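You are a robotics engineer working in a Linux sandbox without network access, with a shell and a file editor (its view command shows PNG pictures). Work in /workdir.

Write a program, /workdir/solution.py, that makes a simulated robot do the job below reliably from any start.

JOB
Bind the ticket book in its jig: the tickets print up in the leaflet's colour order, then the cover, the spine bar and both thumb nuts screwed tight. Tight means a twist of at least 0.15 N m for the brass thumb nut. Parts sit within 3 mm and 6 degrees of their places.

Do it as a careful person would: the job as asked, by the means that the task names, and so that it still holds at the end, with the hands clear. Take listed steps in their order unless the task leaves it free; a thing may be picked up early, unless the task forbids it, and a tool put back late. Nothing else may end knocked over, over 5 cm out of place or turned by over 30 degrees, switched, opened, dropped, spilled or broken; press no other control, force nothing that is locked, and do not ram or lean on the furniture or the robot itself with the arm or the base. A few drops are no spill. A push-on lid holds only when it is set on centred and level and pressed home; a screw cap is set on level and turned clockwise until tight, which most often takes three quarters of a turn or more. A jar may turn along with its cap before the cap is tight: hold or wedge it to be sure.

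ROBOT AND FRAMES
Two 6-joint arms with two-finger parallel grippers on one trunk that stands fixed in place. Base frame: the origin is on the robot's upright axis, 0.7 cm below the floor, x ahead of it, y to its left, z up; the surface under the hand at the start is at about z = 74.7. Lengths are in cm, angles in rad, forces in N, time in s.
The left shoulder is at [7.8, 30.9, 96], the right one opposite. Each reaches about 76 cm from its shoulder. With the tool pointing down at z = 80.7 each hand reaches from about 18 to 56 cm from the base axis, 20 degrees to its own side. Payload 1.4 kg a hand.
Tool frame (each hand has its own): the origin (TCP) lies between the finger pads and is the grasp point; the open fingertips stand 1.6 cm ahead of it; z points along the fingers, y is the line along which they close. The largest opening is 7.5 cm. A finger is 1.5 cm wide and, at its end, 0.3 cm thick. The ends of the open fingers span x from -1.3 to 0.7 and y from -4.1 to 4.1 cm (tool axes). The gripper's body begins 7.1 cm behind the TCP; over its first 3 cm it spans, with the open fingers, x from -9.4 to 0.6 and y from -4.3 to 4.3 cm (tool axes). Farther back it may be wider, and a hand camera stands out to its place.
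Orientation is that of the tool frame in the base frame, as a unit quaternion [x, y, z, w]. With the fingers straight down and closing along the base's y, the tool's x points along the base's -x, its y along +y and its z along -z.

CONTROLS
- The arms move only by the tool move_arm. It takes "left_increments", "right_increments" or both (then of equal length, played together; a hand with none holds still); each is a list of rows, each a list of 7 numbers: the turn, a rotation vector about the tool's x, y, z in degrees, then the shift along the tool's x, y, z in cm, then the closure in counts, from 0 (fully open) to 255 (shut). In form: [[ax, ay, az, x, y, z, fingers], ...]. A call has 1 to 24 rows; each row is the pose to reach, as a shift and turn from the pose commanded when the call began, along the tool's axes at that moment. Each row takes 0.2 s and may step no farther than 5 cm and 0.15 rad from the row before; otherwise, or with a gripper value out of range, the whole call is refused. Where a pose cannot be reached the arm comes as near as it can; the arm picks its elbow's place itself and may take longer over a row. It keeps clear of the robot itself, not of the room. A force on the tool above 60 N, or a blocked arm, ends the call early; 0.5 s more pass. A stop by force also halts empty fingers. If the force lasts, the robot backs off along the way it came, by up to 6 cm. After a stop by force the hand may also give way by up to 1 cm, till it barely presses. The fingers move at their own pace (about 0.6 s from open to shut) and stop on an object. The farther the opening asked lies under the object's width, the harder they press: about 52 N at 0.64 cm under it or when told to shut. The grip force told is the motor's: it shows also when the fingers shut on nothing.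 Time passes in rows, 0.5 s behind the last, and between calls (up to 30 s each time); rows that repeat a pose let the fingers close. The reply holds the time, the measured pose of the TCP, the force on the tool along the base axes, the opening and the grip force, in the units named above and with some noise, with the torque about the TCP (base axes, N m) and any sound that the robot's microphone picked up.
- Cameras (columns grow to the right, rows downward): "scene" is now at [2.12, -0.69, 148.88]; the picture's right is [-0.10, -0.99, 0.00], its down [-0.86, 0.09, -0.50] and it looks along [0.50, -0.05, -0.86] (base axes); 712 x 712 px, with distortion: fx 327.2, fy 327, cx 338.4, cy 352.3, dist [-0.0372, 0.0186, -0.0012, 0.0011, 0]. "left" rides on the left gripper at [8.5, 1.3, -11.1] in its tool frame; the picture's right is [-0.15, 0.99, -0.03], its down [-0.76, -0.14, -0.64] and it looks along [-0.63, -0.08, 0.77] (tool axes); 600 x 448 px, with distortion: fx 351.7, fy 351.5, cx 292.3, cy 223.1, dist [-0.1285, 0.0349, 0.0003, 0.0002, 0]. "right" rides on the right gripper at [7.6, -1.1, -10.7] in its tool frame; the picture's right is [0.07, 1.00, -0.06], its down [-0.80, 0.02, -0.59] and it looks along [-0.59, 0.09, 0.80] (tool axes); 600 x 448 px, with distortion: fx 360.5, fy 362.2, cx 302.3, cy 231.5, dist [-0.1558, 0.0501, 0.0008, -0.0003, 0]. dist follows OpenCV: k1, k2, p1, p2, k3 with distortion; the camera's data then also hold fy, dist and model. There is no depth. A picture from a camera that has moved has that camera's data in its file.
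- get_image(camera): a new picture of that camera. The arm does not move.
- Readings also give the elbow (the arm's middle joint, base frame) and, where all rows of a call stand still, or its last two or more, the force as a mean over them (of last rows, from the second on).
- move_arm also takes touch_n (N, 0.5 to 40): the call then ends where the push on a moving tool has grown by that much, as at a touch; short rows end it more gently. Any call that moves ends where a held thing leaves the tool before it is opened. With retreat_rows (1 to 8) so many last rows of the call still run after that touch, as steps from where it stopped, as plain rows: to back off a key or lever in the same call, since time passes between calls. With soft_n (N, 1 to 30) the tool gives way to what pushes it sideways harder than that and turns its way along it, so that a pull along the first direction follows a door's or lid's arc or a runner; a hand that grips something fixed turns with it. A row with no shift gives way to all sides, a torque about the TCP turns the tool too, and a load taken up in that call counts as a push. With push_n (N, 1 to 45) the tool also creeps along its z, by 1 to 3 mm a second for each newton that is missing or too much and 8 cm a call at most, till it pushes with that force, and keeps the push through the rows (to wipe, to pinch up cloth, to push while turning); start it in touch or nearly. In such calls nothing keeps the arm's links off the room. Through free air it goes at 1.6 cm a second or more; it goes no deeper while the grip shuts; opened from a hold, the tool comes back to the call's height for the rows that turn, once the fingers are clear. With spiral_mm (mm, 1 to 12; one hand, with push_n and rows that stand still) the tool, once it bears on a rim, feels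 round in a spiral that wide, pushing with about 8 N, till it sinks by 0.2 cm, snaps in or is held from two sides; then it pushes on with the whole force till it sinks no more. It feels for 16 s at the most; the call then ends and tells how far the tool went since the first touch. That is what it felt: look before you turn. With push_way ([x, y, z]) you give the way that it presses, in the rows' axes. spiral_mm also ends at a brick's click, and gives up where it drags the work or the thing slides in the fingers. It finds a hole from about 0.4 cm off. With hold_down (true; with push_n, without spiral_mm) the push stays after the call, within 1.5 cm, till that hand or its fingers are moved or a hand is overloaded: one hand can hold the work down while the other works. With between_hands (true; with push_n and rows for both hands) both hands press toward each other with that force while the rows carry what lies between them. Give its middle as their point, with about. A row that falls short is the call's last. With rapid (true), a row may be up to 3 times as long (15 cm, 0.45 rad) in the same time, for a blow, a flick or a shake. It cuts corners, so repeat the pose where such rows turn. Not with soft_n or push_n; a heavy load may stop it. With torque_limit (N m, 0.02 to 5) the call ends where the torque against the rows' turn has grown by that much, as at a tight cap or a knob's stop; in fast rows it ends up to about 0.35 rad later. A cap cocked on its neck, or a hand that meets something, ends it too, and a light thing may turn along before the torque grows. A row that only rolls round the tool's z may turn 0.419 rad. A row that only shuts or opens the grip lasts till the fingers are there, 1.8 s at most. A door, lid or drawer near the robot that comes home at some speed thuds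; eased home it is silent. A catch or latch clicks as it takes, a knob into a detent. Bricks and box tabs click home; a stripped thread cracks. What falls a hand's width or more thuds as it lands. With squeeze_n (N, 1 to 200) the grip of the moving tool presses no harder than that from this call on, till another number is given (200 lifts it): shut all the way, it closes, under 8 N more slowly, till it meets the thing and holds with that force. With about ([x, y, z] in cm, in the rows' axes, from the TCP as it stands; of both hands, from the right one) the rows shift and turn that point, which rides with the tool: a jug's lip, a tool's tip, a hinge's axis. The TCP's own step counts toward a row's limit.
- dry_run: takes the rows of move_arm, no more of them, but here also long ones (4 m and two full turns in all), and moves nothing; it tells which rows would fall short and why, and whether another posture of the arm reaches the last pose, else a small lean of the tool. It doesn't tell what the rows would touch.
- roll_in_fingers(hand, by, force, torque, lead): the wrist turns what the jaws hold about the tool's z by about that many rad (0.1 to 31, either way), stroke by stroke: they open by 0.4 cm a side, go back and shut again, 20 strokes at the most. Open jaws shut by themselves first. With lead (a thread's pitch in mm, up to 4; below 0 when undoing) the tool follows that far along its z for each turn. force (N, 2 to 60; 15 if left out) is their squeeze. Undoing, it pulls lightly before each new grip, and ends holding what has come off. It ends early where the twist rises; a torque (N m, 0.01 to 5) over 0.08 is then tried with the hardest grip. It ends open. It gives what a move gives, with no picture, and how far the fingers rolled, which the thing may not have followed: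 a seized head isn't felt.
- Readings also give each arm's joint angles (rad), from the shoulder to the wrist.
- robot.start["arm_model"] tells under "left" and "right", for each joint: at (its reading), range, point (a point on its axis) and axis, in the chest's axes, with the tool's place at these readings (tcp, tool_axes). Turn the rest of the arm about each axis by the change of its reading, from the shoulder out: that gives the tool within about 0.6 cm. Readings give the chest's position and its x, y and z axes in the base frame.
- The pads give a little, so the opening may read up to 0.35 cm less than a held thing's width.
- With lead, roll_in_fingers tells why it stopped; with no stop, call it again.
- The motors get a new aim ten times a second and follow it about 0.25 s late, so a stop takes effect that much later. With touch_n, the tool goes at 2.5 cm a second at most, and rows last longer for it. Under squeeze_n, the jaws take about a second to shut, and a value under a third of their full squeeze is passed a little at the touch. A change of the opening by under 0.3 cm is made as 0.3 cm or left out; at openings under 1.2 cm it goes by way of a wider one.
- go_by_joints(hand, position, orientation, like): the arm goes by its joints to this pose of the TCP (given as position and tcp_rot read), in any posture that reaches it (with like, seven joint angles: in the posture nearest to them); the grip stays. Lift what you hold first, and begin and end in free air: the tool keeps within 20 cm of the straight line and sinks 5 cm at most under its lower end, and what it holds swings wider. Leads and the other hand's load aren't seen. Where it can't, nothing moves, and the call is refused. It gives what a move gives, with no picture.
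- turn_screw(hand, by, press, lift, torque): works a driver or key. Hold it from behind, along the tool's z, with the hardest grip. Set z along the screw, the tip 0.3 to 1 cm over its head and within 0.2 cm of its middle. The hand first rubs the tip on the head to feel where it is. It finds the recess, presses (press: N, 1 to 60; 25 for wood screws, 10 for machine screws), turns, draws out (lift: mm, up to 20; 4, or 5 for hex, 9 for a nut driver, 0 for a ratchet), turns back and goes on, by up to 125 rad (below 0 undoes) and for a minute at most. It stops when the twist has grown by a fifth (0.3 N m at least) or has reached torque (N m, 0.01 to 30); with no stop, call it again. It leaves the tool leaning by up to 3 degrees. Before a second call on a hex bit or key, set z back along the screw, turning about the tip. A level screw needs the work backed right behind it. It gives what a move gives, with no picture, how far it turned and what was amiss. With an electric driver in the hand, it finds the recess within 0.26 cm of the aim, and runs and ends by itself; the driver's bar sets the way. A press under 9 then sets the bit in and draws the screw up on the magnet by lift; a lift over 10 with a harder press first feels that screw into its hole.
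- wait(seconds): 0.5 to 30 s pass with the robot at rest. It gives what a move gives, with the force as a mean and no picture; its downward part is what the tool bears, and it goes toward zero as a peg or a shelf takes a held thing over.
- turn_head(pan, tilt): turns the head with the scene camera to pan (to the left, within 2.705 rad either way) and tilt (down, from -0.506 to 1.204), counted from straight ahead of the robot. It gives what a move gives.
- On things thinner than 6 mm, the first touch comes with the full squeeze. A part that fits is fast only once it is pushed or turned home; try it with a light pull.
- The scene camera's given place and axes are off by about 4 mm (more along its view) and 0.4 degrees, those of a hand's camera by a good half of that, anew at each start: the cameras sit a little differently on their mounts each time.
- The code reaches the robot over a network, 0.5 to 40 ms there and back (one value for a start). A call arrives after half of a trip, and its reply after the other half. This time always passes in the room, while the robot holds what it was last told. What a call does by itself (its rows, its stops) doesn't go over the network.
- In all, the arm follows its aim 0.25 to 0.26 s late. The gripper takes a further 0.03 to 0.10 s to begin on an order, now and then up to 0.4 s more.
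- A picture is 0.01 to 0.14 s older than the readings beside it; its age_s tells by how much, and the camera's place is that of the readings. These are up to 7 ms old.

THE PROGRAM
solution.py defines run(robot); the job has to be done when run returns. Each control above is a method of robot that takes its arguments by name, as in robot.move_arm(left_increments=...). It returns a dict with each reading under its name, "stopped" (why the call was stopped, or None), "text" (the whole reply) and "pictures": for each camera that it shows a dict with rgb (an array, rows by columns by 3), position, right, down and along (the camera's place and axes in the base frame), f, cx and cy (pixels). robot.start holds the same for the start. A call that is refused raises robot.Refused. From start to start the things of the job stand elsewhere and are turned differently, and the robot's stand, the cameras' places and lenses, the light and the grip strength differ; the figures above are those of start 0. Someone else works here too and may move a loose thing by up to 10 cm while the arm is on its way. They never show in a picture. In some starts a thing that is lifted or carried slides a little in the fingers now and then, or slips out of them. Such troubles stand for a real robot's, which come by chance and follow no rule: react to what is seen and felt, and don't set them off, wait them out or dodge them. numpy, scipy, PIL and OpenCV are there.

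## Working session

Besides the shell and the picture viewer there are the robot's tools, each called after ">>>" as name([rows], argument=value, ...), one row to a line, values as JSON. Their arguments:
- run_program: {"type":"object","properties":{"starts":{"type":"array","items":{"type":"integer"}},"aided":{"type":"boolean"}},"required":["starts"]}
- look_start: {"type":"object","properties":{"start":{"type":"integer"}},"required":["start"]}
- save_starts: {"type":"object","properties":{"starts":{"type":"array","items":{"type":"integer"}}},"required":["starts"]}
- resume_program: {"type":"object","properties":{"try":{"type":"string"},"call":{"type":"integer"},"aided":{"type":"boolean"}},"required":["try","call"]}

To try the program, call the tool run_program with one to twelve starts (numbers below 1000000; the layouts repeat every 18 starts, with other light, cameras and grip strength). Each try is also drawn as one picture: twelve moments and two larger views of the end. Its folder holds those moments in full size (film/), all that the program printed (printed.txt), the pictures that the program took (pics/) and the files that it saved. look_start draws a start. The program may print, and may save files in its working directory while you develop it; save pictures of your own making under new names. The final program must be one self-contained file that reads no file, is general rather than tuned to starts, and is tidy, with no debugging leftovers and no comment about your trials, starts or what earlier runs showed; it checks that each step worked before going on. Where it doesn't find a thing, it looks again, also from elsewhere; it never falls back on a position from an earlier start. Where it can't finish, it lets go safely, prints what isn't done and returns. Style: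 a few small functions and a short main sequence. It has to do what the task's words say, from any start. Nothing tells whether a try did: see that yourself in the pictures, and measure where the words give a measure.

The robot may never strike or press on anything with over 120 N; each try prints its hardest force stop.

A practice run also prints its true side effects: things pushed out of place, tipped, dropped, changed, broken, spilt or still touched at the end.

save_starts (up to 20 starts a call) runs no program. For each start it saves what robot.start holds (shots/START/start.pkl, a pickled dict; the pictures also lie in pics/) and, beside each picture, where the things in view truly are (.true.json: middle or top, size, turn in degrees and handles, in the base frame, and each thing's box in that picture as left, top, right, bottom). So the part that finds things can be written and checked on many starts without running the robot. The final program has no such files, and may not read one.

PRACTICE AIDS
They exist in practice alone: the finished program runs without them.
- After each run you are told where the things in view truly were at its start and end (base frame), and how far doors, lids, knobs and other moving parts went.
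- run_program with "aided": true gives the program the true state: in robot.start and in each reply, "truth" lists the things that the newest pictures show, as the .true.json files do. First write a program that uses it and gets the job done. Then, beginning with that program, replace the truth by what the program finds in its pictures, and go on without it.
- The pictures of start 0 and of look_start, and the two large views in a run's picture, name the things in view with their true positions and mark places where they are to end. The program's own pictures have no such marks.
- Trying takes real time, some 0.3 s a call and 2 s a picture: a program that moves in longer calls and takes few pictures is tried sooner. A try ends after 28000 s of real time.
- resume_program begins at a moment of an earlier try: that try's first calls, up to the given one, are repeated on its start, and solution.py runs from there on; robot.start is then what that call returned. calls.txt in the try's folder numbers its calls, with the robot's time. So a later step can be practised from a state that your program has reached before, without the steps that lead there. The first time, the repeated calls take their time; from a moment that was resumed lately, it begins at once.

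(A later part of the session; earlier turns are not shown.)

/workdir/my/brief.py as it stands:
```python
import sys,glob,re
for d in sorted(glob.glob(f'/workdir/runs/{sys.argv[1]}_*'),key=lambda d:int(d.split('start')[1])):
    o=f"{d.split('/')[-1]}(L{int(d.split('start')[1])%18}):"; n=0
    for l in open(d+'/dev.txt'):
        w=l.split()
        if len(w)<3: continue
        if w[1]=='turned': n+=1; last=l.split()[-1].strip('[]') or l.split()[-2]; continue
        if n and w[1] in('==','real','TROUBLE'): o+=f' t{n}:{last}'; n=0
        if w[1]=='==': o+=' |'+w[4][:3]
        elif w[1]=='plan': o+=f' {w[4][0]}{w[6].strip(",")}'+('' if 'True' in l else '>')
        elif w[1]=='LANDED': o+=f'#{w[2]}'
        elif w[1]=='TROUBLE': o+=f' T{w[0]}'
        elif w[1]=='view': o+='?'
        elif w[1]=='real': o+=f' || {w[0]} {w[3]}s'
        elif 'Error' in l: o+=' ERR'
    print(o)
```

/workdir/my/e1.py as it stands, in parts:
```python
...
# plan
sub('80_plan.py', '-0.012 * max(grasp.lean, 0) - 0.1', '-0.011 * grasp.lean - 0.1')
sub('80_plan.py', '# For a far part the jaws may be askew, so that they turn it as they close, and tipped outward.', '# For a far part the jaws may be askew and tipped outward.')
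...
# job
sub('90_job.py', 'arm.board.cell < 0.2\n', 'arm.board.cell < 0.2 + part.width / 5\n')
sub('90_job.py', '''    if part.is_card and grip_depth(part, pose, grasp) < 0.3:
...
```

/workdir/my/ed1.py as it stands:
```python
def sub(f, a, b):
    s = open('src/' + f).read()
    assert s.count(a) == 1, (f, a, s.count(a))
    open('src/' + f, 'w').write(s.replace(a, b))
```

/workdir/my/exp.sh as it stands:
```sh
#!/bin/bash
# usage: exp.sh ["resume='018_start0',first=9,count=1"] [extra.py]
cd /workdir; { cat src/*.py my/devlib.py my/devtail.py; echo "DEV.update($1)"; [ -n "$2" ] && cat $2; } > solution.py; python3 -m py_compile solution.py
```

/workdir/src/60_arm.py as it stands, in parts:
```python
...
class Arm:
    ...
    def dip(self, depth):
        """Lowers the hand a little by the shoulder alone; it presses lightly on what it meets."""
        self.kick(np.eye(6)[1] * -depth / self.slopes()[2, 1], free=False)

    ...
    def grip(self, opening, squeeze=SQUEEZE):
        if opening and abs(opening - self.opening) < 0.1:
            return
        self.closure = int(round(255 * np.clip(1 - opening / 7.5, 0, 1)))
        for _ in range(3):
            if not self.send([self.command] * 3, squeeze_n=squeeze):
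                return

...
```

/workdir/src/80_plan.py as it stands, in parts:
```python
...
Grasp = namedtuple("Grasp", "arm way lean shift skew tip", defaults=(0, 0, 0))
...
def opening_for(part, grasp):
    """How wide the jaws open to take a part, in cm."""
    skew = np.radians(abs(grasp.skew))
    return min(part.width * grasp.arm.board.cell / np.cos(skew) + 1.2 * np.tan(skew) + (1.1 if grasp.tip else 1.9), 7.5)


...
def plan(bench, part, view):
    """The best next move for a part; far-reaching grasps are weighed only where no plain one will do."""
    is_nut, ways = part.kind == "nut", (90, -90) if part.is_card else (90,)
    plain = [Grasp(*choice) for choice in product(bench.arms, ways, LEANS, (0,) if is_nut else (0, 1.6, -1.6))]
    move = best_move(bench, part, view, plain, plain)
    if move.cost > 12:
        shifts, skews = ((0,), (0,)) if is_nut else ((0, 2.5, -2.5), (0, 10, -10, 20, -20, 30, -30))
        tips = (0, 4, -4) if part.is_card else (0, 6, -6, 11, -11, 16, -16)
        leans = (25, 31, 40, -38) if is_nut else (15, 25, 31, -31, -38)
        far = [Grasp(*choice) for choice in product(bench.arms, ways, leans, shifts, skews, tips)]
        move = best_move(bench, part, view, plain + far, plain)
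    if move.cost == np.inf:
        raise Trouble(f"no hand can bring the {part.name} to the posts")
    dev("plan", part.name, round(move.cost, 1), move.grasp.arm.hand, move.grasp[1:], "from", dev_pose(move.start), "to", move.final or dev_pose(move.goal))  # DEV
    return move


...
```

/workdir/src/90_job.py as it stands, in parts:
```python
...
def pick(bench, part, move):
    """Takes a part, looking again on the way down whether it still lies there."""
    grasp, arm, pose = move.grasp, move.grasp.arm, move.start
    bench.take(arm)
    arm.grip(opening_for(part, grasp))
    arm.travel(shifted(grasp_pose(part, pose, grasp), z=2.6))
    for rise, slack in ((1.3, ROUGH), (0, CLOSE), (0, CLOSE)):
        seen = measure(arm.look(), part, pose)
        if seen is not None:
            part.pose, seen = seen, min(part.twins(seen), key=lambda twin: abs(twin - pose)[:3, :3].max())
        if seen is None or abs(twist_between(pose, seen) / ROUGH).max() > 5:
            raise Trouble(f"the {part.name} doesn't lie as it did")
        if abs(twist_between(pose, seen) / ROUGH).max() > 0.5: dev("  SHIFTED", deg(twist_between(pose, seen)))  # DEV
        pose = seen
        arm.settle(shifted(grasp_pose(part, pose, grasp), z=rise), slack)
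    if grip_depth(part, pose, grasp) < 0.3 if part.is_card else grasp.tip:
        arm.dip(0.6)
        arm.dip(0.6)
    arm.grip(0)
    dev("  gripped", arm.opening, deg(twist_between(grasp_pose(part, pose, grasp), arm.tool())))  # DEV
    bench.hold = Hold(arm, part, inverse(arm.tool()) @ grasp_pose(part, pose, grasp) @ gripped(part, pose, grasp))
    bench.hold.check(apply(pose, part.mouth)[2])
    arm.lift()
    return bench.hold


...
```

View /workdir/my/m.png

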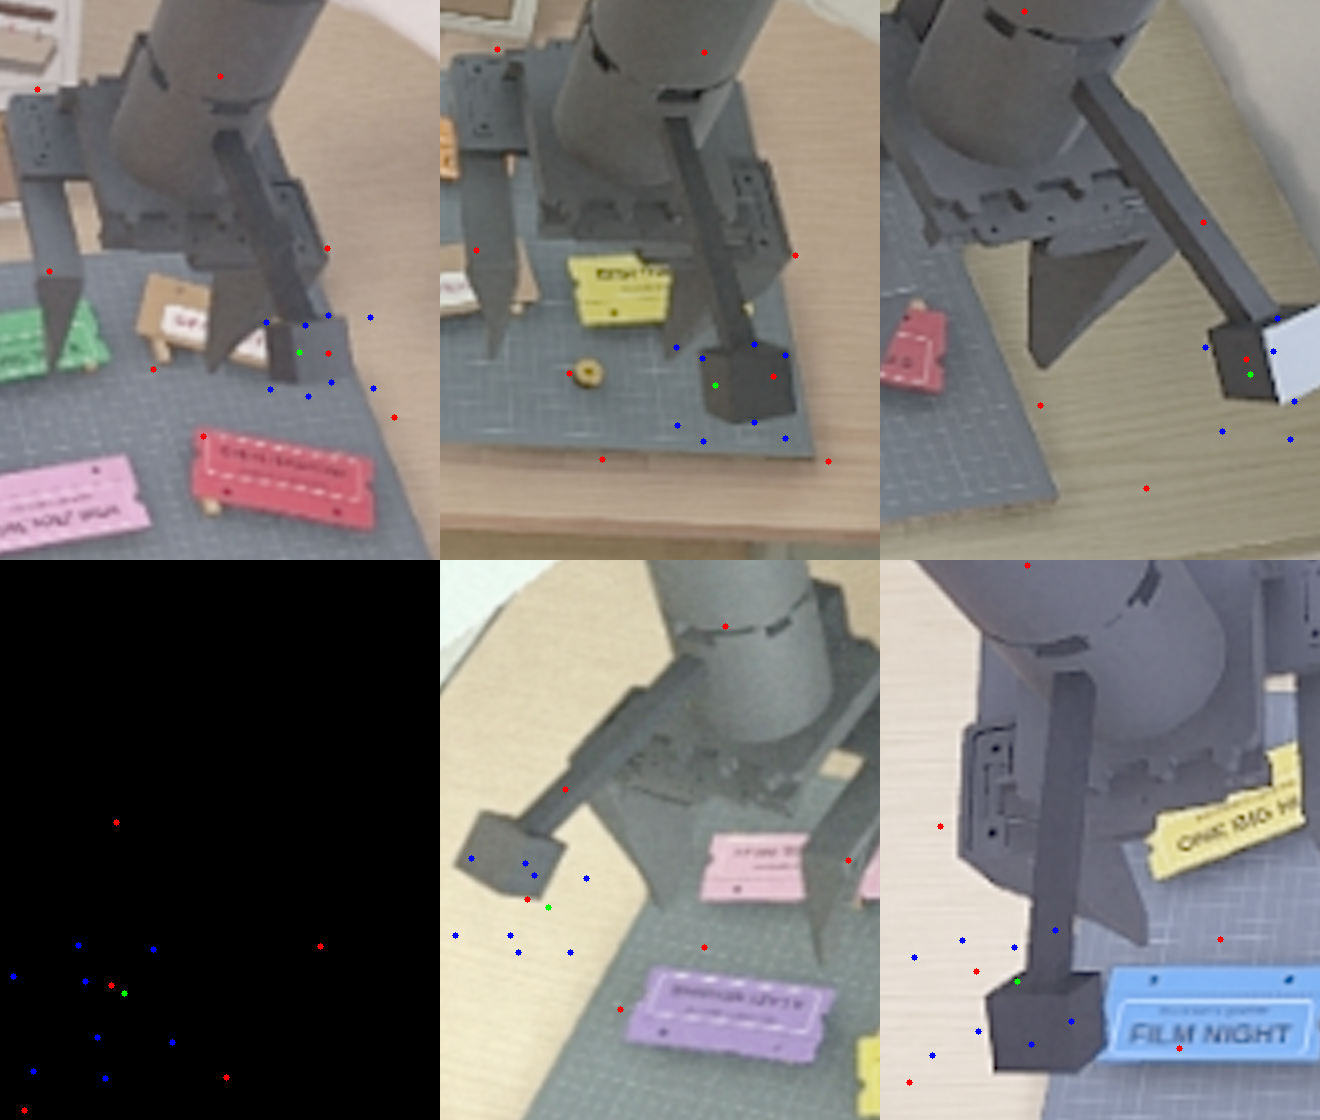

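```bash
cd /workdir; cat > my/e2.py <<'EOF'
from ed1 import sub
sub('80_plan.py', '''(0, 6, -6, 11, -11, 16, -16)
        leans = (25, 31, 40, -38) if is_nut else (15, 25, 31, -31, -38)
        far = [Grasp(*choice) for choice in product(bench.arms, ways, leans, shifts, skews, tips)]''',
'''range(-24, 25, 2) if is_nut else range(-15, 16, 5)
        far = [Grasp(*choice) for choice in product(bench.arms, ways, (15, 25, 29, -31, -38), shifts, skews, tips)]''')
sub('90_job.py', '''        arm.dip(0.6)
        arm.dip(0.6)
''', '''        arm.dip(0.6)
        arm.grip(opening_for(part, grasp) - 0.6)
        arm.dip(0.6)
''')
EOF
PYTHONPATH=my python3 my/e2.py && cd my && time python3 t20.py 11 13 6 7 14; cd ..; my/exp.sh ""
```

```text
11 red:r5 ora:r5 yel:r5 gre:l15>(-7,0)>r5 blu:l5>rail>r5 pur:l25k-10>(-7,0)>r5 pin:r-12h2 cov:l25sk10>(-7,0)>r5 bar:r5 nut:r15 nut:r25t-22>(-7,0)>r15 turn:r-24/150 turn:r-44/135 7s
13 red:l-25h2 ora:r-5 yel:r-5 gre:r-5 blu:l25s pur:l-12>(-7,0)>r-5 pin:r-5 cov:r-19 bar:l29st-5>(-7,0)>r-12 nut:r5 nut:r5 turn:r-12/165 turn:r-24/150 3s
6 red:l25 ora:l25 yel:r-31sh2 gre:r5>rail>l-19s blu:l25 pur:r-31sh2 pin:l15s cov:r-31sh2 bar:l-25h2 nut:r-25 nut:r-25 turn:l-44/120 turn:l-34/150 3s
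7 red:l-5 ora:r-12>(-7,-3)>l5 yel:l5 gre:r15>(-7,0)>l5 blu:r-12>(-7,-3)>l5 pur:l5 pin:l5 cov:l5 bar:l15k10>(-7,0)>l5 nut:l5 nut:l-25 turn:l-12/165 turn:l-12/165 5s
14 red:r-5>rail>l15 ora:l-5 yel:r-25h2 gre:l5 blu:l5 pur:r-25h2 pin:l5 cov:l5 bar:r15k-10>(-7,0)>l5 nut:l5 nut:l5 turn:l-12/165 turn:l0/165 3s
real	0m23.284s
user	0m22.202s
sys	0m0.347s
```

>>> run_program(starts=[1,2,3,5,8,11,18,10,12,13,14,15], aided=true)

```text
start 1: the program ran to its end; ended at 1313 s after 963 calls; force stops 0; side effects: none; picture: runs/025_start1/film.png
truly, at the start (base frame, cm): red gift ticket middle [31.0, -19.8, 76.3], turned 78.0 degrees; orange gift ticket middle [40.8, -35.6, 76.3], turned -95.0 degrees; yellow gift ticket middle [47.8, 24.7, 76.3], turned -74.0 degrees; green gift ticket middle [29.8, -34.6, 76.3], turned -85.0 degrees; blue gift ticket middle [35.4, 26.1, 76.3], turned -98.0 degrees; purple gift ticket middle [46.1, 10.1, 76.3], turned 96.0 degrees; pink gift ticket middle [34.2, 11.7, 76.3], turned 83.0 degrees; ticket book cover middle [42.9, -21.1, 76.3], turned -90.0 degrees; spine bar middle [22.4, -22.2, 75.8], turned -112.0 degrees; brass thumb nut middle [53.1, 2.5, 75.9], turned 91.0 degrees; brass thumb nut middle [51.5, -8.0, 75.9], turned -148.0 degrees; grey project board middle [36.9, -4.8, 75.6], turned -96.0 degrees; ticket book back middle [41.7, -5.3, 77.8], turned -96.0 degrees; ticket book leaflet middle [70.1, -7.2, 87.7], turned -105.0 degrees
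truly, at the end (base frame, cm): red gift ticket middle [41.8, -5.3, 76.5], turned -96.0 degrees; orange gift ticket middle [41.7, -5.2, 76.7], turned -96.0 degrees; yellow gift ticket middle [41.7, -5.2, 76.9], turned -97.0 degrees; green gift ticket middle [41.7, -5.3, 77.1], turned -97.0 degrees; blue gift ticket middle [41.7, -5.2, 77.3], turned -97.0 degrees; purple gift ticket middle [41.7, -5.3, 77.5], turned -97.0 degrees; pink gift ticket middle [41.7, -5.2, 77.7], turned -97.0 degrees; ticket book cover middle [41.7, -5.2, 77.9], turned -97.0 degrees; spine bar middle [43.6, -5.5, 78.4], turned -96.0 degrees; brass thumb nut middle [56.1, 2.1, 75.2], turned 95.0 degrees; brass thumb nut middle [43.2, -8.9, 79.3], turned -139.0 degrees; grey project board middle [36.9, -4.8, 75.6], turned -96.0 degrees; ticket book back middle [41.7, -5.2, 77.8], turned -96.0 degrees
Trying again: stopped in row 6 (left hand): the held thing left the tool; the commanded pose is now the measured one.
Trying again: the nut isn't between the fingers.
Trying again: the nut isn't between the fingers.
Trying again: the nut isn't between the fingers.
Trying again: the nut isn't between the fingers.
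Trying again: the nut isn't between the fingers.
Trying again: the nut isn't between the fingers.
Trying again: the nut isn't between the fingers.
Trying again: the nut isn't between the fingers.
Trying again: the nut isn't between the fingers.
Stopped: the nut can't be fitted. Not done: nut.

start 2: the program ran to its end; ended at 1118 s after 901 calls; force stops 0; side effects: tbook back tipped; tbook back was pushed out of place; picture: runs/025_start2/film.png
truly, at the start (base frame, cm): red gift ticket middle [38.2, -22.6, 76.5], turned -90.0 degrees; orange gift ticket middle [39.1, -8.7, 76.5], turned 88.0 degrees; yellow gift ticket middle [54.1, 20.4, 76.5], turned 91.0 degrees; green gift ticket middle [50.7, -9.9, 76.5], turned -102.0 degrees; blue gift ticket middle [48.9, -23.6, 76.5], turned 99.0 degrees; purple gift ticket middle [43.9, 36.7, 76.5], turned -115.0 degrees; pink gift ticket middle [55.6, 35.5, 76.5], turned -102.0 degrees; ticket book cover middle [42.6, 21.9, 76.5], turned -89.0 degrees; spine bar middle [55.6, -11.3, 76.0], turned 76.0 degrees; brass thumb nut middle [39.3, 39.7, 76.1], turned 95.0 degrees; brass thumb nut middle [29.3, -28.6, 76.1], turned 120.0 degrees; grey project board middle [45.2, 6.2, 75.9], turned -96.0 degrees; ticket book back middle [50.0, 5.7, 78.0], turned -96.0 degrees
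truly, at the end (base frame, cm): red gift ticket middle [47.5, 13.4, 78.4], turned -86.0 degrees; orange gift ticket middle [47.4, 13.3, 78.3], turned -86.0 degrees; yellow gift ticket middle [47.4, 13.3, 78.1], turned -86.0 degrees; green gift ticket middle [47.4, 13.3, 77.9], turned -86.0 degrees; blue gift ticket middle [47.3, 13.3, 77.7], turned -86.0 degrees; purple gift ticket middle [47.3, 13.2, 77.5], turned -86.0 degrees; pink gift ticket middle [47.3, 13.1, 77.3], turned -87.0 degrees; ticket book cover middle [47.4, 13.1, 77.1], turned -87.0 degrees; spine bar middle [45.5, 12.9, 76.7], turned 93.0 degrees; brass thumb nut middle [51.3, 1.9, 76.9], turned 35.0 degrees; brass thumb nut middle [45.5, 9.4, 76.2], turned -119.0 degrees; ticket book back middle [47.4, 13.2, 77.5], turned -87.0 degrees
Trying again: the nut isn't on its post.
Trying again: the nut doesn't lie as it did.
Trying again: the nut doesn't lie as it did.
Trying again: the nut doesn't lie as it did.
Trying again: the nut isn't on its post.
Stopped: the nut can't be fitted. Not done: nut, nut.

start 3: the program ran to its end; ended at 1565 s after 1267 calls; force stops 0; side effects: none; picture: runs/025_start3/film.png
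truly, at the start (base frame, cm): red gift ticket middle [58.5, -25.8, 75.3], turned 73.0 degrees; orange gift ticket middle [59.8, -11.0, 75.3], turned -104.0 degrees; yellow gift ticket middle [48.2, -25.2, 75.3], turned 95.0 degrees; green gift ticket middle [61.3, 32.8, 75.3], turned 99.0 degrees; blue gift ticket middle [61.1, 18.9, 75.3], turned 80.0 degrees; purple gift ticket middle [49.7, 33.1, 75.3], turned -125.0 degrees; pink gift ticket middle [49.2, 19.5, 75.3], turned 86.0 degrees; ticket book cover middle [48.6, -11.1, 75.3], turned -79.0 degrees; spine bar middle [54.9, 21.6, 74.8], turned 102.0 degrees; brass thumb nut middle [41.8, -19.7, 74.9], turned -132.0 degrees; brass thumb nut middle [38.4, -2.3, 74.9], turned -165.0 degrees; grey project board middle [52.9, 4.0, 74.7], turned -92.0 degrees; ticket book back middle [57.7, 3.8, 76.8], turned -92.0 degrees
truly, at the end (base frame, cm): red gift ticket middle [57.7, 3.7, 75.5], turned -92.0 degrees; orange gift ticket middle [57.7, 3.7, 75.7], turned -92.0 degrees; yellow gift ticket middle [57.7, 3.7, 75.9], turned -92.0 degrees; green gift ticket middle [57.7, 3.7, 76.1], turned -92.0 degrees; blue gift ticket middle [57.7, 3.7, 76.3], turned -92.0 degrees; purple gift ticket middle [57.7, 3.8, 76.4], turned -92.0 degrees; pink gift ticket middle [57.7, 3.7, 76.6], turned -92.0 degrees; ticket book cover middle [57.7, 3.8, 76.8], turned -92.0 degrees; spine bar middle [59.5, 3.7, 77.3], turned 88.0 degrees; brass thumb nut middle [59.3, 0.3, 78.2], turned -136.0 degrees; brass thumb nut middle [59.6, 7.2, 78.2], turned 153.0 degrees

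start 5: the program ran to its end; ended at 1166 s after 847 calls; force stops 0; side effects: none; picture: runs/025_start5/film.png
truly, at the start (base frame, cm): red gift ticket middle [48.2, 22.1, 76.0], turned 75.0 degrees; orange gift ticket middle [36.2, 22.1, 76.0], turned -114.0 degrees; yellow gift ticket middle [46.5, -38.8, 76.0], turned 52.0 degrees; green gift ticket middle [47.2, 7.5, 76.0], turned -116.0 degrees; blue gift ticket middle [46.8, -24.2, 76.0], turned 62.0 degrees; purple gift ticket middle [35.8, 7.4, 76.0], turned 78.0 degrees; pink gift ticket middle [34.8, -23.0, 76.0], turned 119.0 degrees; ticket book cover middle [34.3, -38.2, 76.0], turned 63.0 degrees; spine bar middle [26.9, 11.1, 75.5], turned -53.0 degrees; brass thumb nut middle [54.3, 12.4, 75.6], turned -61.0 degrees; brass thumb nut middle [28.9, 3.3, 75.6], turned -39.0 degrees; ticket book back middle [44.8, -8.1, 77.5], turned -91.0 degrees; grey project board middle [39.9, -8.0, 75.4], turned -91.0 degrees; pack of backing boards middle [55.8, 59.8, 75.0], turned -4.0 degrees; ticket book leaflet middle [69.8, -0.8, 87.4], turned -95.0 degrees
truly, at the end (base frame, cm): red gift ticket middle [44.8, -8.0, 76.2], turned -92.0 degrees; orange gift ticket middle [44.8, -8.1, 76.4], turned -92.0 degrees; yellow gift ticket middle [44.9, -8.0, 76.6], turned -92.0 degrees; green gift ticket middle [44.8, -8.1, 76.8], turned -92.0 degrees; blue gift ticket middle [44.8, -8.1, 77.0], turned -92.0 degrees; purple gift ticket middle [44.8, -8.1, 77.2], turned -92.0 degrees; pink gift ticket middle [44.8, -8.0, 77.4], turned -92.0 degrees; ticket book cover middle [44.8, -8.1, 77.6], turned -92.0 degrees; spine bar middle [46.7, -8.1, 78.1], turned -91.0 degrees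; brass thumb nut middle [46.7, -4.7, 79.0], turned 65.0 degrees; brass thumb nut middle [46.5, -11.7, 79.0], turned 96.0 degrees; grey project board middle [39.9, -8.0, 75.4], turned -91.0 degrees; ticket book back middle [44.8, -8.1, 77.5], turned -92.0 degrees

start 8: the program ran to its end; ended at 934 s after 723 calls; force stops 0; side effects: none; picture: runs/025_start8/film.png
truly, at the start (base frame, cm): red gift ticket middle [48.3, 30.5, 74.8], turned -104.0 degrees; orange gift ticket middle [37.8, 14.7, 74.8], turned -110.0 degrees; yellow gift ticket middle [36.7, 29.6, 74.8], turned -73.0 degrees; green gift ticket middle [50.9, -14.6, 74.8], turned -72.0 degrees; blue gift ticket middle [39.8, -15.2, 74.8], turned -101.0 degrees; purple gift ticket middle [49.6, 16.2, 74.8], turned 99.0 degrees; pink gift ticket middle [40.3, -30.1, 74.8], turned 73.0 degrees; ticket book cover middle [51.4, -29.6, 74.9], turned -91.0 degrees; spine bar middle [26.3, 5.6, 74.1], turned -69.0 degrees; brass thumb nut middle [29.4, 21.9, 74.4], turned -158.0 degrees; brass thumb nut middle [56.5, -13.0, 74.4], turned 50.0 degrees; grey project board middle [43.0, 0.1, 74.2], turned -87.0 degrees; ticket book back middle [47.8, 0.3, 76.4], turned -87.0 degrees; ticket book leaflet middle [74.2, 9.5, 86.3], turned -86.0 degrees
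truly, at the end (base frame, cm): red gift ticket middle [47.7, 0.4, 75.1], turned -87.0 degrees; orange gift ticket middle [47.8, 0.3, 75.2], turned -87.0 degrees; yellow gift ticket middle [47.8, 0.3, 75.4], turned -87.0 degrees; green gift ticket middle [47.7, 0.3, 75.6], turned -87.0 degrees; blue gift ticket middle [47.8, 0.4, 75.8], turned -87.0 degrees; purple gift ticket middle [47.8, 0.3, 76.0], turned -87.0 degrees; pink gift ticket middle [47.7, 0.2, 76.2], turned -87.0 degrees; ticket book cover middle [47.8, 0.3, 76.4], turned -87.0 degrees; spine bar middle [26.3, 5.6, 74.0], turned -69.0 degrees; brass thumb nut middle [29.4, 21.9, 74.4], turned -158.0 degrees; brass thumb nut middle [56.5, -13.0, 74.4], turned 50.0 degrees
Trying again: the bar doesn't lie as it did.
Trying again: the bar doesn't lie as it did.
Trying again: the bar doesn't lie as it did.
Trying again: the bar doesn't lie as it did.
Trying again: the bar doesn't lie as it did.
Trying again: the bar doesn't lie as it did.
Trying again: the bar doesn't lie as it did.
Trying again: the bar doesn't lie as it did.
Trying again: the bar doesn't lie as it did.
Trying again: the bar doesn't lie as it did.
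Stopped: the bar can't be fitted. Not done: bar, nut, nut.

start 11: the program ran to its end; ended at 1458 s after 1124 calls; force stops 0; side effects: none; picture: runs/025_start11/film.png
truly, at the start (base frame, cm): red gift ticket middle [43.1, -40.0, 75.9], turned -116.0 degrees; orange gift ticket middle [44.5, -26.2, 75.9], turned 85.0 degrees; yellow gift ticket middle [55.5, -26.7, 75.9], turned 85.0 degrees; green gift ticket middle [48.0, 19.9, 75.9], turned -81.0 degrees; blue gift ticket middle [46.6, 5.9, 75.9], turned 79.0 degrees; purple gift ticket middle [59.5, 18.8, 75.9], turned 72.0 degrees; pink gift ticket middle [54.5, -41.4, 75.9], turned 113.0 degrees; ticket book cover middle [58.6, 4.8, 76.0], turned 87.0 degrees; spine bar middle [36.8, -23.5, 75.4], turned 84.0 degrees; brass thumb nut middle [50.4, -1.2, 75.5], turned -125.0 degrees; brass thumb nut middle [65.6, -6.2, 75.5], turned -76.0 degrees; grey project board middle [49.9, -10.5, 75.3], turned -94.0 degrees; ticket book back middle [54.8, -10.9, 77.5], turned -94.0 degrees
truly, at the end (base frame, cm): red gift ticket middle [54.8, -11.0, 76.2], turned -95.0 degrees; orange gift ticket middle [54.8, -11.0, 76.4], turned -95.0 degrees; yellow gift ticket middle [54.8, -10.9, 76.5], turned -95.0 degrees; green gift ticket middle [54.8, -10.9, 76.7], turned -95.0 degrees; blue gift ticket middle [54.7, -11.0, 76.9], turned -95.0 degrees; purple gift ticket middle [54.8, -10.9, 77.1], turned -95.0 degrees; pink gift ticket middle [54.8, -10.9, 77.3], turned -95.0 degrees; ticket book cover middle [54.8, -10.9, 77.5], turned -95.0 degrees; spine bar middle [56.6, -11.0, 78.0], turned -95.0 degrees; brass thumb nut middle [56.3, -14.6, 78.9], turned 5.0 degrees;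 brass thumb nut middle [67.4, -6.0, 74.9], turned -96.0 degrees
Trying again: the nut isn't between the fingers.
Trying again: no hand can bring the nut to the posts.
Trying again: no hand can bring the nut to the posts.
Trying again: no hand can bring the nut to the posts.
Trying again: no hand can bring the nut to the posts.
Trying again: no hand can bring the nut to the posts.
Trying again: no hand can bring the nut to the posts.
Trying again: no hand can bring the nut to the posts.
Trying again: no hand can bring the nut to the posts.
Trying again: no hand can bring the nut to the posts.
Stopped: the nut can't be fitted. Not done: nut.

start 18: the program ran to its end; ended at 1225 s after 861 calls; force stops 0; side effects: none; picture: runs/025_start18/film.png
truly, at the start (base frame, cm): red gift ticket middle [34.9, -36.6, 76.4], turned 72.0 degrees; orange gift ticket middle [44.8, 21.0, 76.4], turned 87.0 degrees; yellow gift ticket middle [44.7, 7.4, 76.4], turned 78.0 degrees; green gift ticket middle [46.4, -22.2, 76.4], turned -84.0 degrees; blue gift ticket middle [33.7, 20.9, 76.4], turned -103.0 degrees; purple gift ticket middle [34.5, 7.6, 76.4], turned -100.0 degrees; pink gift ticket middle [34.6, -21.9, 76.4], turned -86.0 degrees; ticket book cover middle [46.4, -36.2, 76.4], turned -114.0 degrees; spine bar middle [31.4, -4.8, 76.0], turned 36.0 degrees; brass thumb nut middle [27.6, -29.9, 76.1], turned 155.0 degrees; brass thumb nut middle [25.7, 14.0, 76.1], turned 69.0 degrees; grey project board middle [38.6, -7.5, 75.8], turned -89.0 degrees; ticket book back middle [43.2, -7.4, 77.9], turned -89.0 degrees; ticket book leaflet middle [67.4, -7.3, 87.9], turned -91.0 degrees
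truly, at the end (base frame, cm): red gift ticket middle [43.1, -7.4, 76.6], turned -89.0 degrees; orange gift ticket middle [43.2, -7.4, 76.8], turned -90.0 degrees; yellow gift ticket middle [43.2, -7.4, 77.0], turned -90.0 degrees; green gift ticket middle [43.2, -7.3, 77.2], turned -90.0 degrees; blue gift ticket middle [43.2, -7.4, 77.4], turned -90.0 degrees; purple gift ticket middle [43.2, -7.4, 77.6], turned -89.0 degrees; pink gift ticket middle [43.2, -7.3, 77.7], turned -90.0 degrees; ticket book cover middle [43.2, -7.4, 77.9], turned -90.0 degrees; spine bar middle [44.9, -7.3, 78.4], turned 91.0 degrees; brass thumb nut middle [44.9, -4.0, 79.2], turned 63.0 degrees; brass thumb nut middle [45.0, -10.7, 79.2], turned -36.0 degrees; grey project board middle [38.6, -7.5, 75.8], turned -89.0 degrees; ticket book back middle [43.2, -7.4, 77.9], turned -89.0 degrees
Trying again: stopped in row 6 (right hand): the held thing left the tool; the commanded pose is now the measured one.
Trying again: the nut doesn't lie as it did.

start 10: the program ran to its end; ended at 1341 s after 970 calls; force stops 0; side effects: none; picture: runs/025_start10/film.png
truly, at the start (base frame, cm): red gift ticket middle [43.4, 42.1, 76.5], turned 68.0 degrees; orange gift ticket middle [37.6, -2.5, 76.5], turned 118.0 degrees; yellow gift ticket middle [45.0, 28.5, 76.5], turned 112.0 degrees; green gift ticket middle [48.0, -0.9, 76.5], turned 94.0 degrees; blue gift ticket middle [39.2, -16.5, 76.5], turned 119.0 degrees; purple gift ticket middle [49.3, -14.8, 76.5], turned -105.0 degrees; pink gift ticket middle [32.4, 41.0, 76.5], turned 95.0 degrees; ticket book cover middle [34.7, 26.9, 76.5], turned 81.0 degrees; spine bar middle [32.3, 12.0, 76.0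], turned 80.0 degrees; brass thumb nut middle [32.2, -8.8, 76.1], turned 170.0 degrees; brass thumb nut middle [36.0, 16.8, 76.1], turned -40.0 degrees; grey project board middle [39.9, 12.9, 75.9], turned -84.0 degrees; ticket book back middle [44.5, 13.4, 78.0], turned -84.0 degrees
truly, at the end (base frame, cm): red gift ticket middle [44.6, 13.4, 76.7], turned -85.0 degrees; orange gift ticket middle [44.5, 13.4, 76.9], turned -85.0 degrees; yellow gift ticket middle [44.6, 13.4, 77.1], turned -84.0 degrees; green gift ticket middle [44.6, 13.4, 77.2], turned -84.0 degrees; blue gift ticket middle [44.6, 13.4, 77.4], turned -84.0 degrees; purple gift ticket middle [44.5, 13.4, 77.6], turned -84.0 degrees; pink gift ticket middle [44.6, 13.4, 77.8], turned -84.0 degrees; ticket book cover middle [44.6, 13.4, 78.0], turned -84.0 degrees; spine bar middle [46.3, 13.6, 78.5], turned 96.0 degrees; brass thumb nut middle [46.6, 10.3, 79.3], turned -2.0 degrees; brass thumb nut middle [46.0, 16.9, 79.3], turned 142.0 degrees; grey project board middle [39.9, 12.9, 75.9], turned -84.0 degrees; ticket book back middle [44.5, 13.4, 77.9], turned -84.0 degrees

start 12: the program ran to its end; ended at 1156 s after 813 calls; force stops 0; side effects: none; picture: runs/025_start12/film.png
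truly, at the start (base frame, cm): red gift ticket middle [37.2, -17.0, 76.0], turned -82.0 degrees; orange gift ticket middle [44.7, 41.9, 76.0], turned -89.0 degrees; yellow gift ticket middle [33.3, 41.1, 76.0], turned -92.0 degrees; green gift ticket middle [36.8, -3.1, 76.0], turned -51.0 degrees; blue gift ticket middle [48.8, -16.5, 76.0], turned -68.0 degrees; purple gift ticket middle [45.9, 27.3, 76.0], turned 102.0 degrees; pink gift ticket middle [34.4, 26.4, 76.0], turned 122.0 degrees; ticket book cover middle [48.4, -2.3, 76.1], turned 97.0 degrees; spine bar middle [33.0, 10.4, 75.6], turned -94.0 degrees; brass thumb nut middle [51.8, 24.1, 75.7], turned -54.0 degrees; brass thumb nut middle [26.3, 8.1, 75.7], turned 106.0 degrees; grey project board middle [39.9, 12.3, 75.4], turned -86.0 degrees; ticket book back middle [44.6, 12.6, 77.5], turned -86.0 degrees
truly, at the end (base frame, cm): red gift ticket middle [44.6, 12.6, 76.3], turned -87.0 degrees; orange gift ticket middle [44.6, 12.6, 76.4], turned -87.0 degrees; yellow gift ticket middle [44.6, 12.6, 76.6], turned -87.0 degrees; green gift ticket middle [44.6, 12.6, 76.8], turned -87.0 degrees; blue gift ticket middle [44.6, 12.6, 77.0], turned -87.0 degrees; purple gift ticket middle [44.6, 12.6, 77.2], turned -87.0 degrees; pink gift ticket middle [44.6, 12.6, 77.4], turned -87.0 degrees; ticket book cover middle [44.6, 12.6, 77.6], turned -87.0 degrees; spine bar middle [46.4, 12.7, 78.1], turned -87.0 degrees; brass thumb nut middle [46.6, 9.3, 78.9], turned -40.0 degrees; brass thumb nut middle [46.2, 16.1, 78.9], turned 134.0 degrees; grey project board middle [39.9, 12.3, 75.4], turned -86.0 degrees; ticket book back middle [44.6, 12.6, 77.5], turned -87.0 degrees
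Trying again: the bar doesn't lie as it did.

start 13: the program ran to its end; ended at 2363 s after 1818 calls; force stops 0; side effects: tbook board hangs over the edge; picture: runs/025_start13/film.png
truly, at the start (base frame, cm): red gift ticket middle [54.7, 24.3, 75.3], turned -109.0 degrees; orange gift ticket middle [35.7, -34.8, 75.3], turned 81.0 degrees; yellow gift ticket middle [49.5, -21.7, 75.3], turned 85.0 degrees; green gift ticket middle [47.5, -37.0, 75.3], turned -82.0 degrees; blue gift ticket middle [43.3, 25.9, 75.3], turned -94.0 degrees; purple gift ticket middle [53.5, 9.6, 75.3], turned 96.0 degrees; pink gift ticket middle [37.8, -20.5, 75.3], turned 105.0 degrees; ticket book cover middle [41.3, 10.9, 75.4], turned -97.0 degrees; spine bar middle [61.1, 4.9, 74.8], turned -87.0 degrees; brass thumb nut middle [31.3, 8.0, 74.9], turned -162.0 degrees; brass thumb nut middle [35.8, -12.8, 74.9], turned -134.0 degrees; grey project board middle [44.0, -5.4, 74.7], turned -97.0 degrees; ticket book back middle [48.9, -6.0, 76.9], turned -97.0 degrees
truly, at the end (base frame, cm): red gift ticket middle [49.9, -1.7, 76.2], turned 117.0 degrees; orange gift ticket middle [49.8, -1.8, 76.4], turned 118.0 degrees; yellow gift ticket middle [49.8, -1.7, 76.6], turned 118.0 degrees; green gift ticket middle [49.8, -1.7, 76.7], turned 118.0 degrees; blue gift ticket middle [49.8, -1.8, 76.9], turned 118.0 degrees; purple gift ticket middle [49.8, -1.9, 77.1], turned 118.0 degrees; pink gift ticket middle [49.7, -1.8, 77.3], turned 118.0 degrees; ticket book cover middle [49.7, -1.9, 77.5], turned 118.0 degrees; spine bar middle [48.0, -2.8, 77.7], turned -62.0 degrees; brass thumb nut middle [46.1, 0.3, 78.6], turned -47.0 degrees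; brass thumb nut middle [49.5, -6.0, 78.4], turned 145.0 degrees; grey project board middle [42.8, 1.6, 74.7], turned -143.0 degrees
Trying again: the purple doesn't lie as it did.
Trying again: the nut isn't on its post.
Trying again: the nut isn't between the fingers.
Trying again: the nut doesn't lie as it did.
Trying again: the nut isn't between the fingers.
Trying again: the nut isn't on its post.
Trying again: the nut has come down beside the posts.
Trying again: the nut isn't on its post.
Stopped: the nut can't be fitted. Not done: nut.

start 14: the program ran to its end; ended at 1261 s after 940 calls; force stops 0; side effects: none; picture: runs/025_start14/film.png
truly, at the start (base frame, cm): red gift ticket middle [49.8, -4.8, 76.0], turned 99.0 degrees; orange gift ticket middle [38.3, -5.5, 76.0], turned -71.0 degrees; yellow gift ticket middle [39.7, -20.1, 76.0], turned -91.0 degrees; green gift ticket middle [45.7, 39.4, 76.0], turned -83.0 degrees; blue gift ticket middle [35.9, 24.1, 76.0], turned -114.0 degrees; purple gift ticket middle [50.8, -19.4, 76.0], turned -82.0 degrees; pink gift ticket middle [35.2, 38.7, 76.0], turned -68.0 degrees; ticket book cover middle [46.9, 25.5, 76.0], turned -75.0 degrees; spine bar middle [57.0, -7.9, 75.5], turned 100.0 degrees; brass thumb nut middle [35.0, 2.6, 75.6], turned 135.0 degrees; brass thumb nut middle [39.8, 39.2, 75.6], turned 180.0 degrees; grey project board middle [41.5, 9.5, 75.4], turned -86.0 degrees; ticket book back middle [46.2, 9.8, 77.5], turned -86.0 degrees
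truly, at the end (base frame, cm): red gift ticket middle [46.1, 9.9, 76.2], turned -86.0 degrees; orange gift ticket middle [46.1, 9.9, 76.4], turned -86.0 degrees; yellow gift ticket middle [46.1, 9.9, 76.6], turned -86.0 degrees; green gift ticket middle [46.1, 9.9, 76.8], turned -86.0 degrees; blue gift ticket middle [46.2, 9.9, 77.0], turned -86.0 degrees; purple gift ticket middle [46.1, 9.9, 77.1], turned -86.0 degrees; pink gift ticket middle [46.2, 9.8, 77.3], turned -86.0 degrees; ticket book cover middle [46.2, 9.8, 77.5], turned -86.0 degrees; spine bar middle [48.0, 9.9, 78.0], turned -86.0 degrees; brass thumb nut middle [48.2, 6.6, 78.9], turned 28.0 degrees; brass thumb nut middle [47.7, 13.3, 78.9], turned 40.0 degrees; grey project board middle [41.5, 9.5, 75.4], turned -86.0 degrees

start 15: the program ran to its end; ended at 1245 s after 947 calls; force stops 0; side effects: none; picture: runs/025_start15/film.png
truly, at the start (base frame, cm): red gift ticket middle [42.7, 34.6, 75.6], turned -82.0 degrees; orange gift ticket middle [38.4, -23.2, 75.6], turned 87.0 degrees; yellow gift ticket middle [41.3, 20.4, 75.6], turned -82.0 degrees; green gift ticket middle [50.0, -10.0, 75.6], turned 93.0 degrees; blue gift ticket middle [53.3, 33.9, 75.6], turned 107.0 degrees; purple gift ticket middle [52.7, 19.5, 75.6], turned 90.0 degrees; pink gift ticket middle [48.9, -24.3, 75.6], turned 86.0 degrees; ticket book cover middle [39.6, -8.8, 75.7], turned -97.0 degrees; spine bar middle [55.5, -16.3, 75.2], turned 85.0 degrees; brass thumb nut middle [42.2, 4.3, 75.3], turned -128.0 degrees; brass thumb nut middle [31.4, 2.9, 75.3], turned -73.0 degrees; grey project board middle [44.6, 5.5, 75.0], turned -95.0 degrees; ticket book back middle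 [49.2, 5.2, 77.1], turned -95.0 degrees
truly, at the end (base frame, cm): red gift ticket middle [49.3, 5.2, 75.9], turned -95.0 degrees; orange gift ticket middle [49.3, 5.2, 76.0], turned -95.0 degrees; yellow gift ticket middle [49.3, 5.3, 76.2], turned -95.0 degrees; green gift ticket middle [49.3, 5.2, 76.4], turned -95.0 degrees; blue gift ticket middle [49.2, 5.2, 76.6], turned -95.0 degrees; purple gift ticket middle [49.2, 5.2, 76.8], turned -95.0 degrees; ticket book cover middle [49.2, 5.2, 77.2], turned -95.0 degrees; spine bar middle [51.1, 5.1, 77.7], turned 85.0 degrees; brass thumb nut middle [51.3, 8.4, 78.5], turned -180.0 degrees; brass thumb nut middle [50.7, 1.7, 78.5], turned -116.0 degrees; grey project board middle [44.6, 5.5, 75.0], turned -95.0 degrees
```

```bash
cd /workdir; python3 my/brief.py 025
```

```text
025_start1(L1): |red r5#0 |ora r5#0 |yel l-12#0 |gre r5#0 |blu l-12#0 |pur l5> l-12#0 |pin l-12#0 |cov r5#0 |bar r5#0 |nut r-12#0 t18:0.4 |nut l15 T[673] l25 T[712] l25 T[751] l25 T[790] l25 T[829] l25 T[867] l25 T[890] l25 T[914] l25 T[936] l25 T[958] || [963] 3318s
025_start2(L2): |red r-25#1 |ora l-5#0 |yel l5#0 |gre r-25#0 |blu r-25#0 |pur l5#0 |pin l5#0 |cov l5#0 |bar r-31#0 |nut r-19?#1 t3:0.08 T[644] l29> l25> T[704] l25> T[733] l-31> T[751] l-19#0 t1:0.07 T[830] || [901] 3032s
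025_start3(L3): |red r-19> l25#0 |ora r-31> l25#1 |yel r-19> l25#0 |gre l-31> l-19> l25#1 |blu l25> l15#0 |pur l15#0 |pin l25#0 |cov l-31#0 |bar l25#2 |nut l-31#0 t23:0.36 |nut l-25#0?????????????? t19:0.34 || [1267] 4803s
025_start5(L5): |red l-19#0 |ora l-19#0 |yel r5#0 |gre r-19#0 |blu r15#0 |pur l5> r-5#0 |pin r5#0 |cov r5#0 |bar r5#0 |nut r5#0 t14:0.4 |nut l-19#1 t17:0.41 || [847] 3211s
025_start8(L8): |red l-12#1 |ora l-12#0 |yel l-12#1 |gre r-12#0 |blu r-12#0 |pur l5> l-12#0 |pin r-12#0 |cov r-12#0 |bar l-12> T[520] l-12> T[542] l-12> T[567] l-12> T[589] l-12> T[611] l-12> T[633] l-12> T[654] l-12> T[677] l-12> T[698] l-12> T[721] || [723] 1347s
025_start10(L10): |red l5#0 |ora l5#0 |yel l5#0 |gre r-12> l5#0 |blu r-31#1 |pur r-31#0 |pin l5#0 |cov l5#0 |bar l5#0 |nut l5#0 t23:0.4 |nut l5#0 t25:0.37 || [970] 4310s
025_start11(L11): |red r5#0 |ora r5#0 |yel r5#0 |gre l15> r5#0 |blu l5> r5#0 |pur l15> r5#0 |pin r-12#0 |cov l-38> r5#0 |bar r5#0 |nut r-12#0 t17:0.37 |nut r25> T[922] T[932] T[976] T[1013] T[1052] T[1059] T[1065] T[1071] T[1077] T[1122] || [1124] 3386s
025_start12(L12): |red l-19#0 |ora l5#0 |yel l5#0 |gre l5#0 |blu r-25#0 |pur l5#0 |pin l5#0 |cov r-5> l5#0 |bar l5 T[446] l5#0 |nut l-19#0 t15:0.37 |nut l5#0 t16:0.41 || [813] 3293s
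025_start13(L13): |red l-25#0 |ora r-5#0 |yel r-5#0 |gre r-5#0 |blu l25#0 |pur l15> r-5 T[362] r-5#1 |pin r-5#0 |cov r-19#0 |bar l29> r-5#1 |nut r5#0 t17:0.41 |nut r15#0?? t18:0.04 T[1233]?????? r-5>??? T[1288]?????? l29>??????? r5>??? T[1386]?? r29>??? T[1459]?? r15>??????? r5>???????? r15????????????#0? t1:0.03 T[1662]???? r-12???????? T[1726]?????? r-12??????????????#0? t1:0.05 T[1816] || [1818] 8439s
025_start14(L14): |red r-12> l15#0 |ora l-5#0 |yel r-31#1 |gre l5#0 |blu l5#0 |pur r-31#0 |pin l5#0 |cov l5#0 |bar r25> l5#0 |nut l5#0 t16:0.39 |nut l5#0 t17:0.39 || [940] 3977s
025_start15(L15): |red l5#0 |ora r-25#0 |yel l5#0 |gre r-5> r-25#1 |blu l5#0 |pur l5#0 |pin r-25#0 |cov l-12#1 |bar r-31#0 |nut l15#0 t21:0.36 |nut l5#0 t15:0.4 || [947] 3454s
025_start18(L0): |red r5#0 |ora l-19#0 |yel l-19#0 |gre r5#0 |blu l-19#0 |pur r-5#0 |pin r5#0 |cov r5 T[362] r5> r5#0 |bar r5#0 |nut r5 T[499] r5#0 t20:0.44 |nut r5#0 t19:0.39 || [861] 3267s
```

```bash
cd /workdir; awk '/STEP 10/{f=1} f' runs/025_start1/dev.txt | cut -c1-190 | head -48
```

```text
[647] == STEP 10 nut t 451.7 874.2 real 2160
[654]   sighted nut (15.50 9.25 0.70 yaw -0.0 tilt 0.0)
[658]   nut flat [15.69  9.12  1.03] 0.86 free (15.76 9.14 0.99 yaw 120.2 tilt 4.4) 0.87
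[658] plan nut 4.3 left (90, 15, 0, 0, 0) from (15.69 9.12 1.00 yaw -0.0 tilt 0.0) to True
[662]   nut measured [15.7   9.15  1.  ] 0.89
[665]   nut measured [15.71  9.16  1.  ] 0.91
[668]   nut measured [15.72  9.15  1.  ] 0.9
[670]   gripped 1.66 [-0.11 -0.12 -0.02  0.3   0.02 -0.16]
[671]     held (15.68 9.16 1.00 yaw 0.1 tilt 0.1) 0.92 moved [-0.07 -0.04  0.01  0.    0.    0.  ] 1.66
[672] stopped stopped in row 6 (left hand): the held thing left the tool; the commanded pose is now the measured one [-1.0, -0.4, -1.8] [0.02, -0.07, 0.0]
[673] TROUBLE stopped in row 6 (left hand): the held thing left the tool; the commanded pose is now the measured one
[680]   sighted nut (16.50 9.25 0.70 yaw -0.0 tilt 0.0)
[684]   nut flat [17.63  8.83  0.29] 0.86 free (17.66 8.88 0.29 yaw 150.2 tilt 5.9) 0.86
[684] plan nut 6.4 left (90, 25, 0, 0, 0) from (17.63 8.83 0.00 yaw 10.0 tilt 0.0) to True
[688]   nut measured [17.41  8.92  0.  ] 0.49
[688]   SHIFTED [-0.23  0.09  0.    0.    0.    0.  ]
[690]   nut measured [17.52  8.92  0.  ] 0.49
[700]   UNSETTLED [-0.18  0.35 -0.98  1.46  0.4   0.26]
[701]   nut measured [17.55  8.88  0.  ] 0.48
[711]   UNSETTLED [-0.34  0.24 -0.98  1.93  0.66  0.13]
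[712]   gripped 0.95 [ 0.2   0.09  0.52 -0.68 -0.38  0.1 ]
[712] TROUBLE the nut isn't between the fingers
[719]   sighted nut (17.00 9.25 0.70 yaw -0.0 tilt 0.0)
[723]   nut flat [17.87  8.87  0.3 ] 0.83 free (17.31 8.74 -0.14 yaw 105.0 tilt 88.4) 0.88
[723] plan nut 6.8 left (90, 25, 0, 0, 0) from (17.87 8.87 0.00 yaw 10.0 tilt 0.0) to True
[727]   nut measured [17.71  8.93  0.  ] 0.48
[727]   SHIFTED [-0.16  0.06  0.    0.    0.    0.  ]
[729]   nut measured [17.75  8.92  0.  ] 0.49
[739]   UNSETTLED [-0.52  0.13 -0.45  0.71  1.58 -0.04]
[740]   nut measured [17.77  8.91  0.  ] 0.5
[750]   UNSETTLED [-0.55  0.04 -0.48  1.13  1.32 -0.32]
[751]   gripped 0.97 [ 0.32  0.04  0.24 -1.06 -0.81  0.37]
[751] TROUBLE the nut isn't between the fingers
[758]   sighted nut (17.25 9.25 0.70 yaw -0.0 tilt 0.0)
[761]   nut flat [18.21  8.92  0.31] 0.82 free (17.65 8.82 -0.14 yaw 102.3 tilt 86.5) 0.88
[761] plan nut 7.5 left (90, 25, 0, 0, 0) from (18.21 8.92 0.00 yaw 10.0 tilt 0.0) to True
[765]   nut measured [17.99  8.96  0.  ] 0.47
[765]   SHIFTED [-0.22  0.04  0.    0.    0.    0.  ]
[768]   nut measured [18.03  8.95  0.  ] 0.49
[778]   UNSETTLED [-0.4   0.11 -0.3   0.24  1.13 -0.43]
[779]   nut measured [18.22  9.02  0.  ] 0.51
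[779]   SHIFTED [0.19 0.07 0.   0.   0.   0.  ]
[789]   UNSETTLED [-0.42 -0.13 -0.2   0.56  1.49 -1.14]
[790]   gripped 0.97 [ 0.15  0.12  0.13 -0.43 -0.87  1.06]
[790] TROUBLE the nut isn't between the fingers
[797]   sighted nut (17.75 9.25 0.70 yaw -0.0 tilt 0.0)
[800]   nut flat [18.42  8.98  0.34] 0.82 free (18.18 8.87 0.26 yaw -63.8 tilt 32.5) 0.85
[800] plan nut 7.5 left (90, 25, 0, 0, 0) from (18.42 8.98 0.00 yaw 10.0 tilt 0.0) to True
```

```bash
cd /workdir; awk '/STEP 9/{f=1} f' runs/025_start2/dev.txt | cut -c1-190 | head -42
```

```text
[506] == STEP 9 nut t 495.6 552.0 real 995
[513]   sighted nut (-12.75 -38.00 0.70 yaw -0.0 tilt 0.0)
[516]   nut flat [-12.79 -37.87   1.06] 0.94 free (-12.76 -37.96 1.05 yaw 12.2 tilt 11.6) 0.94
[516] plan nut 1.5 right (90, -19, 0, 0, 0) from (-12.79 -37.87 1.00 yaw -20.0 tilt 0.0) to True
[520]   nut measured [-12.79 -37.87   1.  ] 0.95
[522]   view NOT placed 0.5213270142180095
[522]   nut measured [-12.77 -37.84   1.  ] 0.95
[527]   nut measured [-12.78 -37.81   1.  ] 0.93
[528]   gripped 1.6 [-0.03  0.01 -0.01 -0.49  0.05 -0.52]
[529]     held (-12.84 -37.77 1.00 yaw -19.7 tilt 0.2) 0.92 moved [-0.05  0.05 -0.02  0.    0.    0.  ] 1.6
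[586]     aim 13 [ 0.18  0.12  0.59  0.53 -1.31  0.17] [0.05 0.03 0.  ]
[588]     depth -0.6 (7.44 -3.16 5.77 yaw -39.8 tilt 1.6) [-1.2, -1.2, 2.0]
[590]     depth -0.59 (7.59 -3.03 5.76 yaw -39.8 tilt 1.8) [-3.2, -1.1, 3.1]
[591]     held (8.08 -2.37 5.17 yaw -39.8 tilt 1.8) 0.85 moved [ 0.49  0.66 -0.59  0.    0.    0.  ] 1.6
[592]   turned (7.33 -3.26 4.95 yaw -59.1 tilt 1.0) 1.6 [8.6, 6.1, 2.0] 0.05
[599]     pull 0.2 moved 0.021 still 0.015 [-0.01 -0.01 -0.01]
[605]     pull 3.1 moved 0.018 still 0.13 [-0.    0.01  0.2 ]
[608]     depth 0.32 (7.34 -3.33 4.85 yaw -59.2 tilt 0.8) [-9.8, -8.0, -2.0]
[609]   turned (7.37 -3.38 5.02 yaw -78.6 tilt 1.1) 1.56 [-5.9, -5.2, -0.2] 0.11
[609]   LANDED 1 [0. 0. 0.]
[628]   turned (7.24 -3.57 5.13 yaw 169.6 tilt 1.1) 1.5 [-5.3, 1.6, -0.3] 0.08
[642]   UNSETTLED [-0.58 -0.24 -0.26  0.2   1.02  1.07]
[644] TROUBLE the nut isn't on its post
[648]   seated? (5.97 -3.78 4.85 yaw -0.0 tilt 0.0) 0.18 home (6.90 -3.60 4.55 yaw -0.0 tilt 0.0)
[651]   sighted nut (5.50 -3.50 0.70 yaw -0.0 tilt 0.0)
[654]   nut flat [ 4.5 -2.2  3.7] 0.38 free (4.58 -1.90 3.40 yaw 152.5 tilt 84.0) 0.65
[654] plan nut 16.0 left (90, 29, 0, 0, -2) from (4.58 -1.90 3.40 yaw -27.5 tilt 84.0) to (-7.00 0.00 1.00 yaw -0.0 tilt 0.0)
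[658]   nut measured [ 3.52 -1.62  3.4 ] 0.58
[658]   SHIFTED [-1.06  0.28  0.    0.    0.    0.  ]
[663]   nut measured [ 3.68 -1.67  3.4 ] 0.86
[663]   SHIFTED [ 0.16 -0.05  0.    0.    0.    0.  ]
[666]   nut measured [ 3.71 -1.65  3.4 ] 0.77
[671]   gripped 1.67 [-0.21 -0.41 -0.08 -0.2   0.93  0.28]
[672]     held (3.55 -1.86 3.40 yaw -25.7 tilt 84.1) 0.74 moved [-0.14 -0.34 -0.04  0.    0.    0.  ] 1.67
[678]     held (-7.48 0.53 3.62 yaw -118.9 tilt 12.1) 0.9 moved [-0.42  0.22  0.    0.    0.    0.  ] 1.67
[687]   set down (-5.60 -0.45 2.96 yaw -119.4 tilt 8.4) for (-7.00 0.00 1.64 yaw -120.0 tilt 12.0)
[695]   sighted nut (-4.00 0.00 0.70 yaw -0.0 tilt 0.0)
[699]   nut flat [-4.13  0.18  2.41] 0.41 free (-3.89 -0.27 1.64 yaw -175.0 tilt 89.8) 0.55
[699] plan nut 20.1 left (90, 25, 0, 0, 0) from (-3.89 -0.27 1.64 yaw 5.0 tilt 89.8) to (-7.00 0.00 1.00 yaw -0.0 tilt 0.0)
[701]   resync [   2.67  103.15   30.1   -80.53 -164.43  -33.71]
[704]   nut measured [-2.18 -1.58  1.64] 0.4
[704] TROUBLE the nut doesn't lie as it did
```

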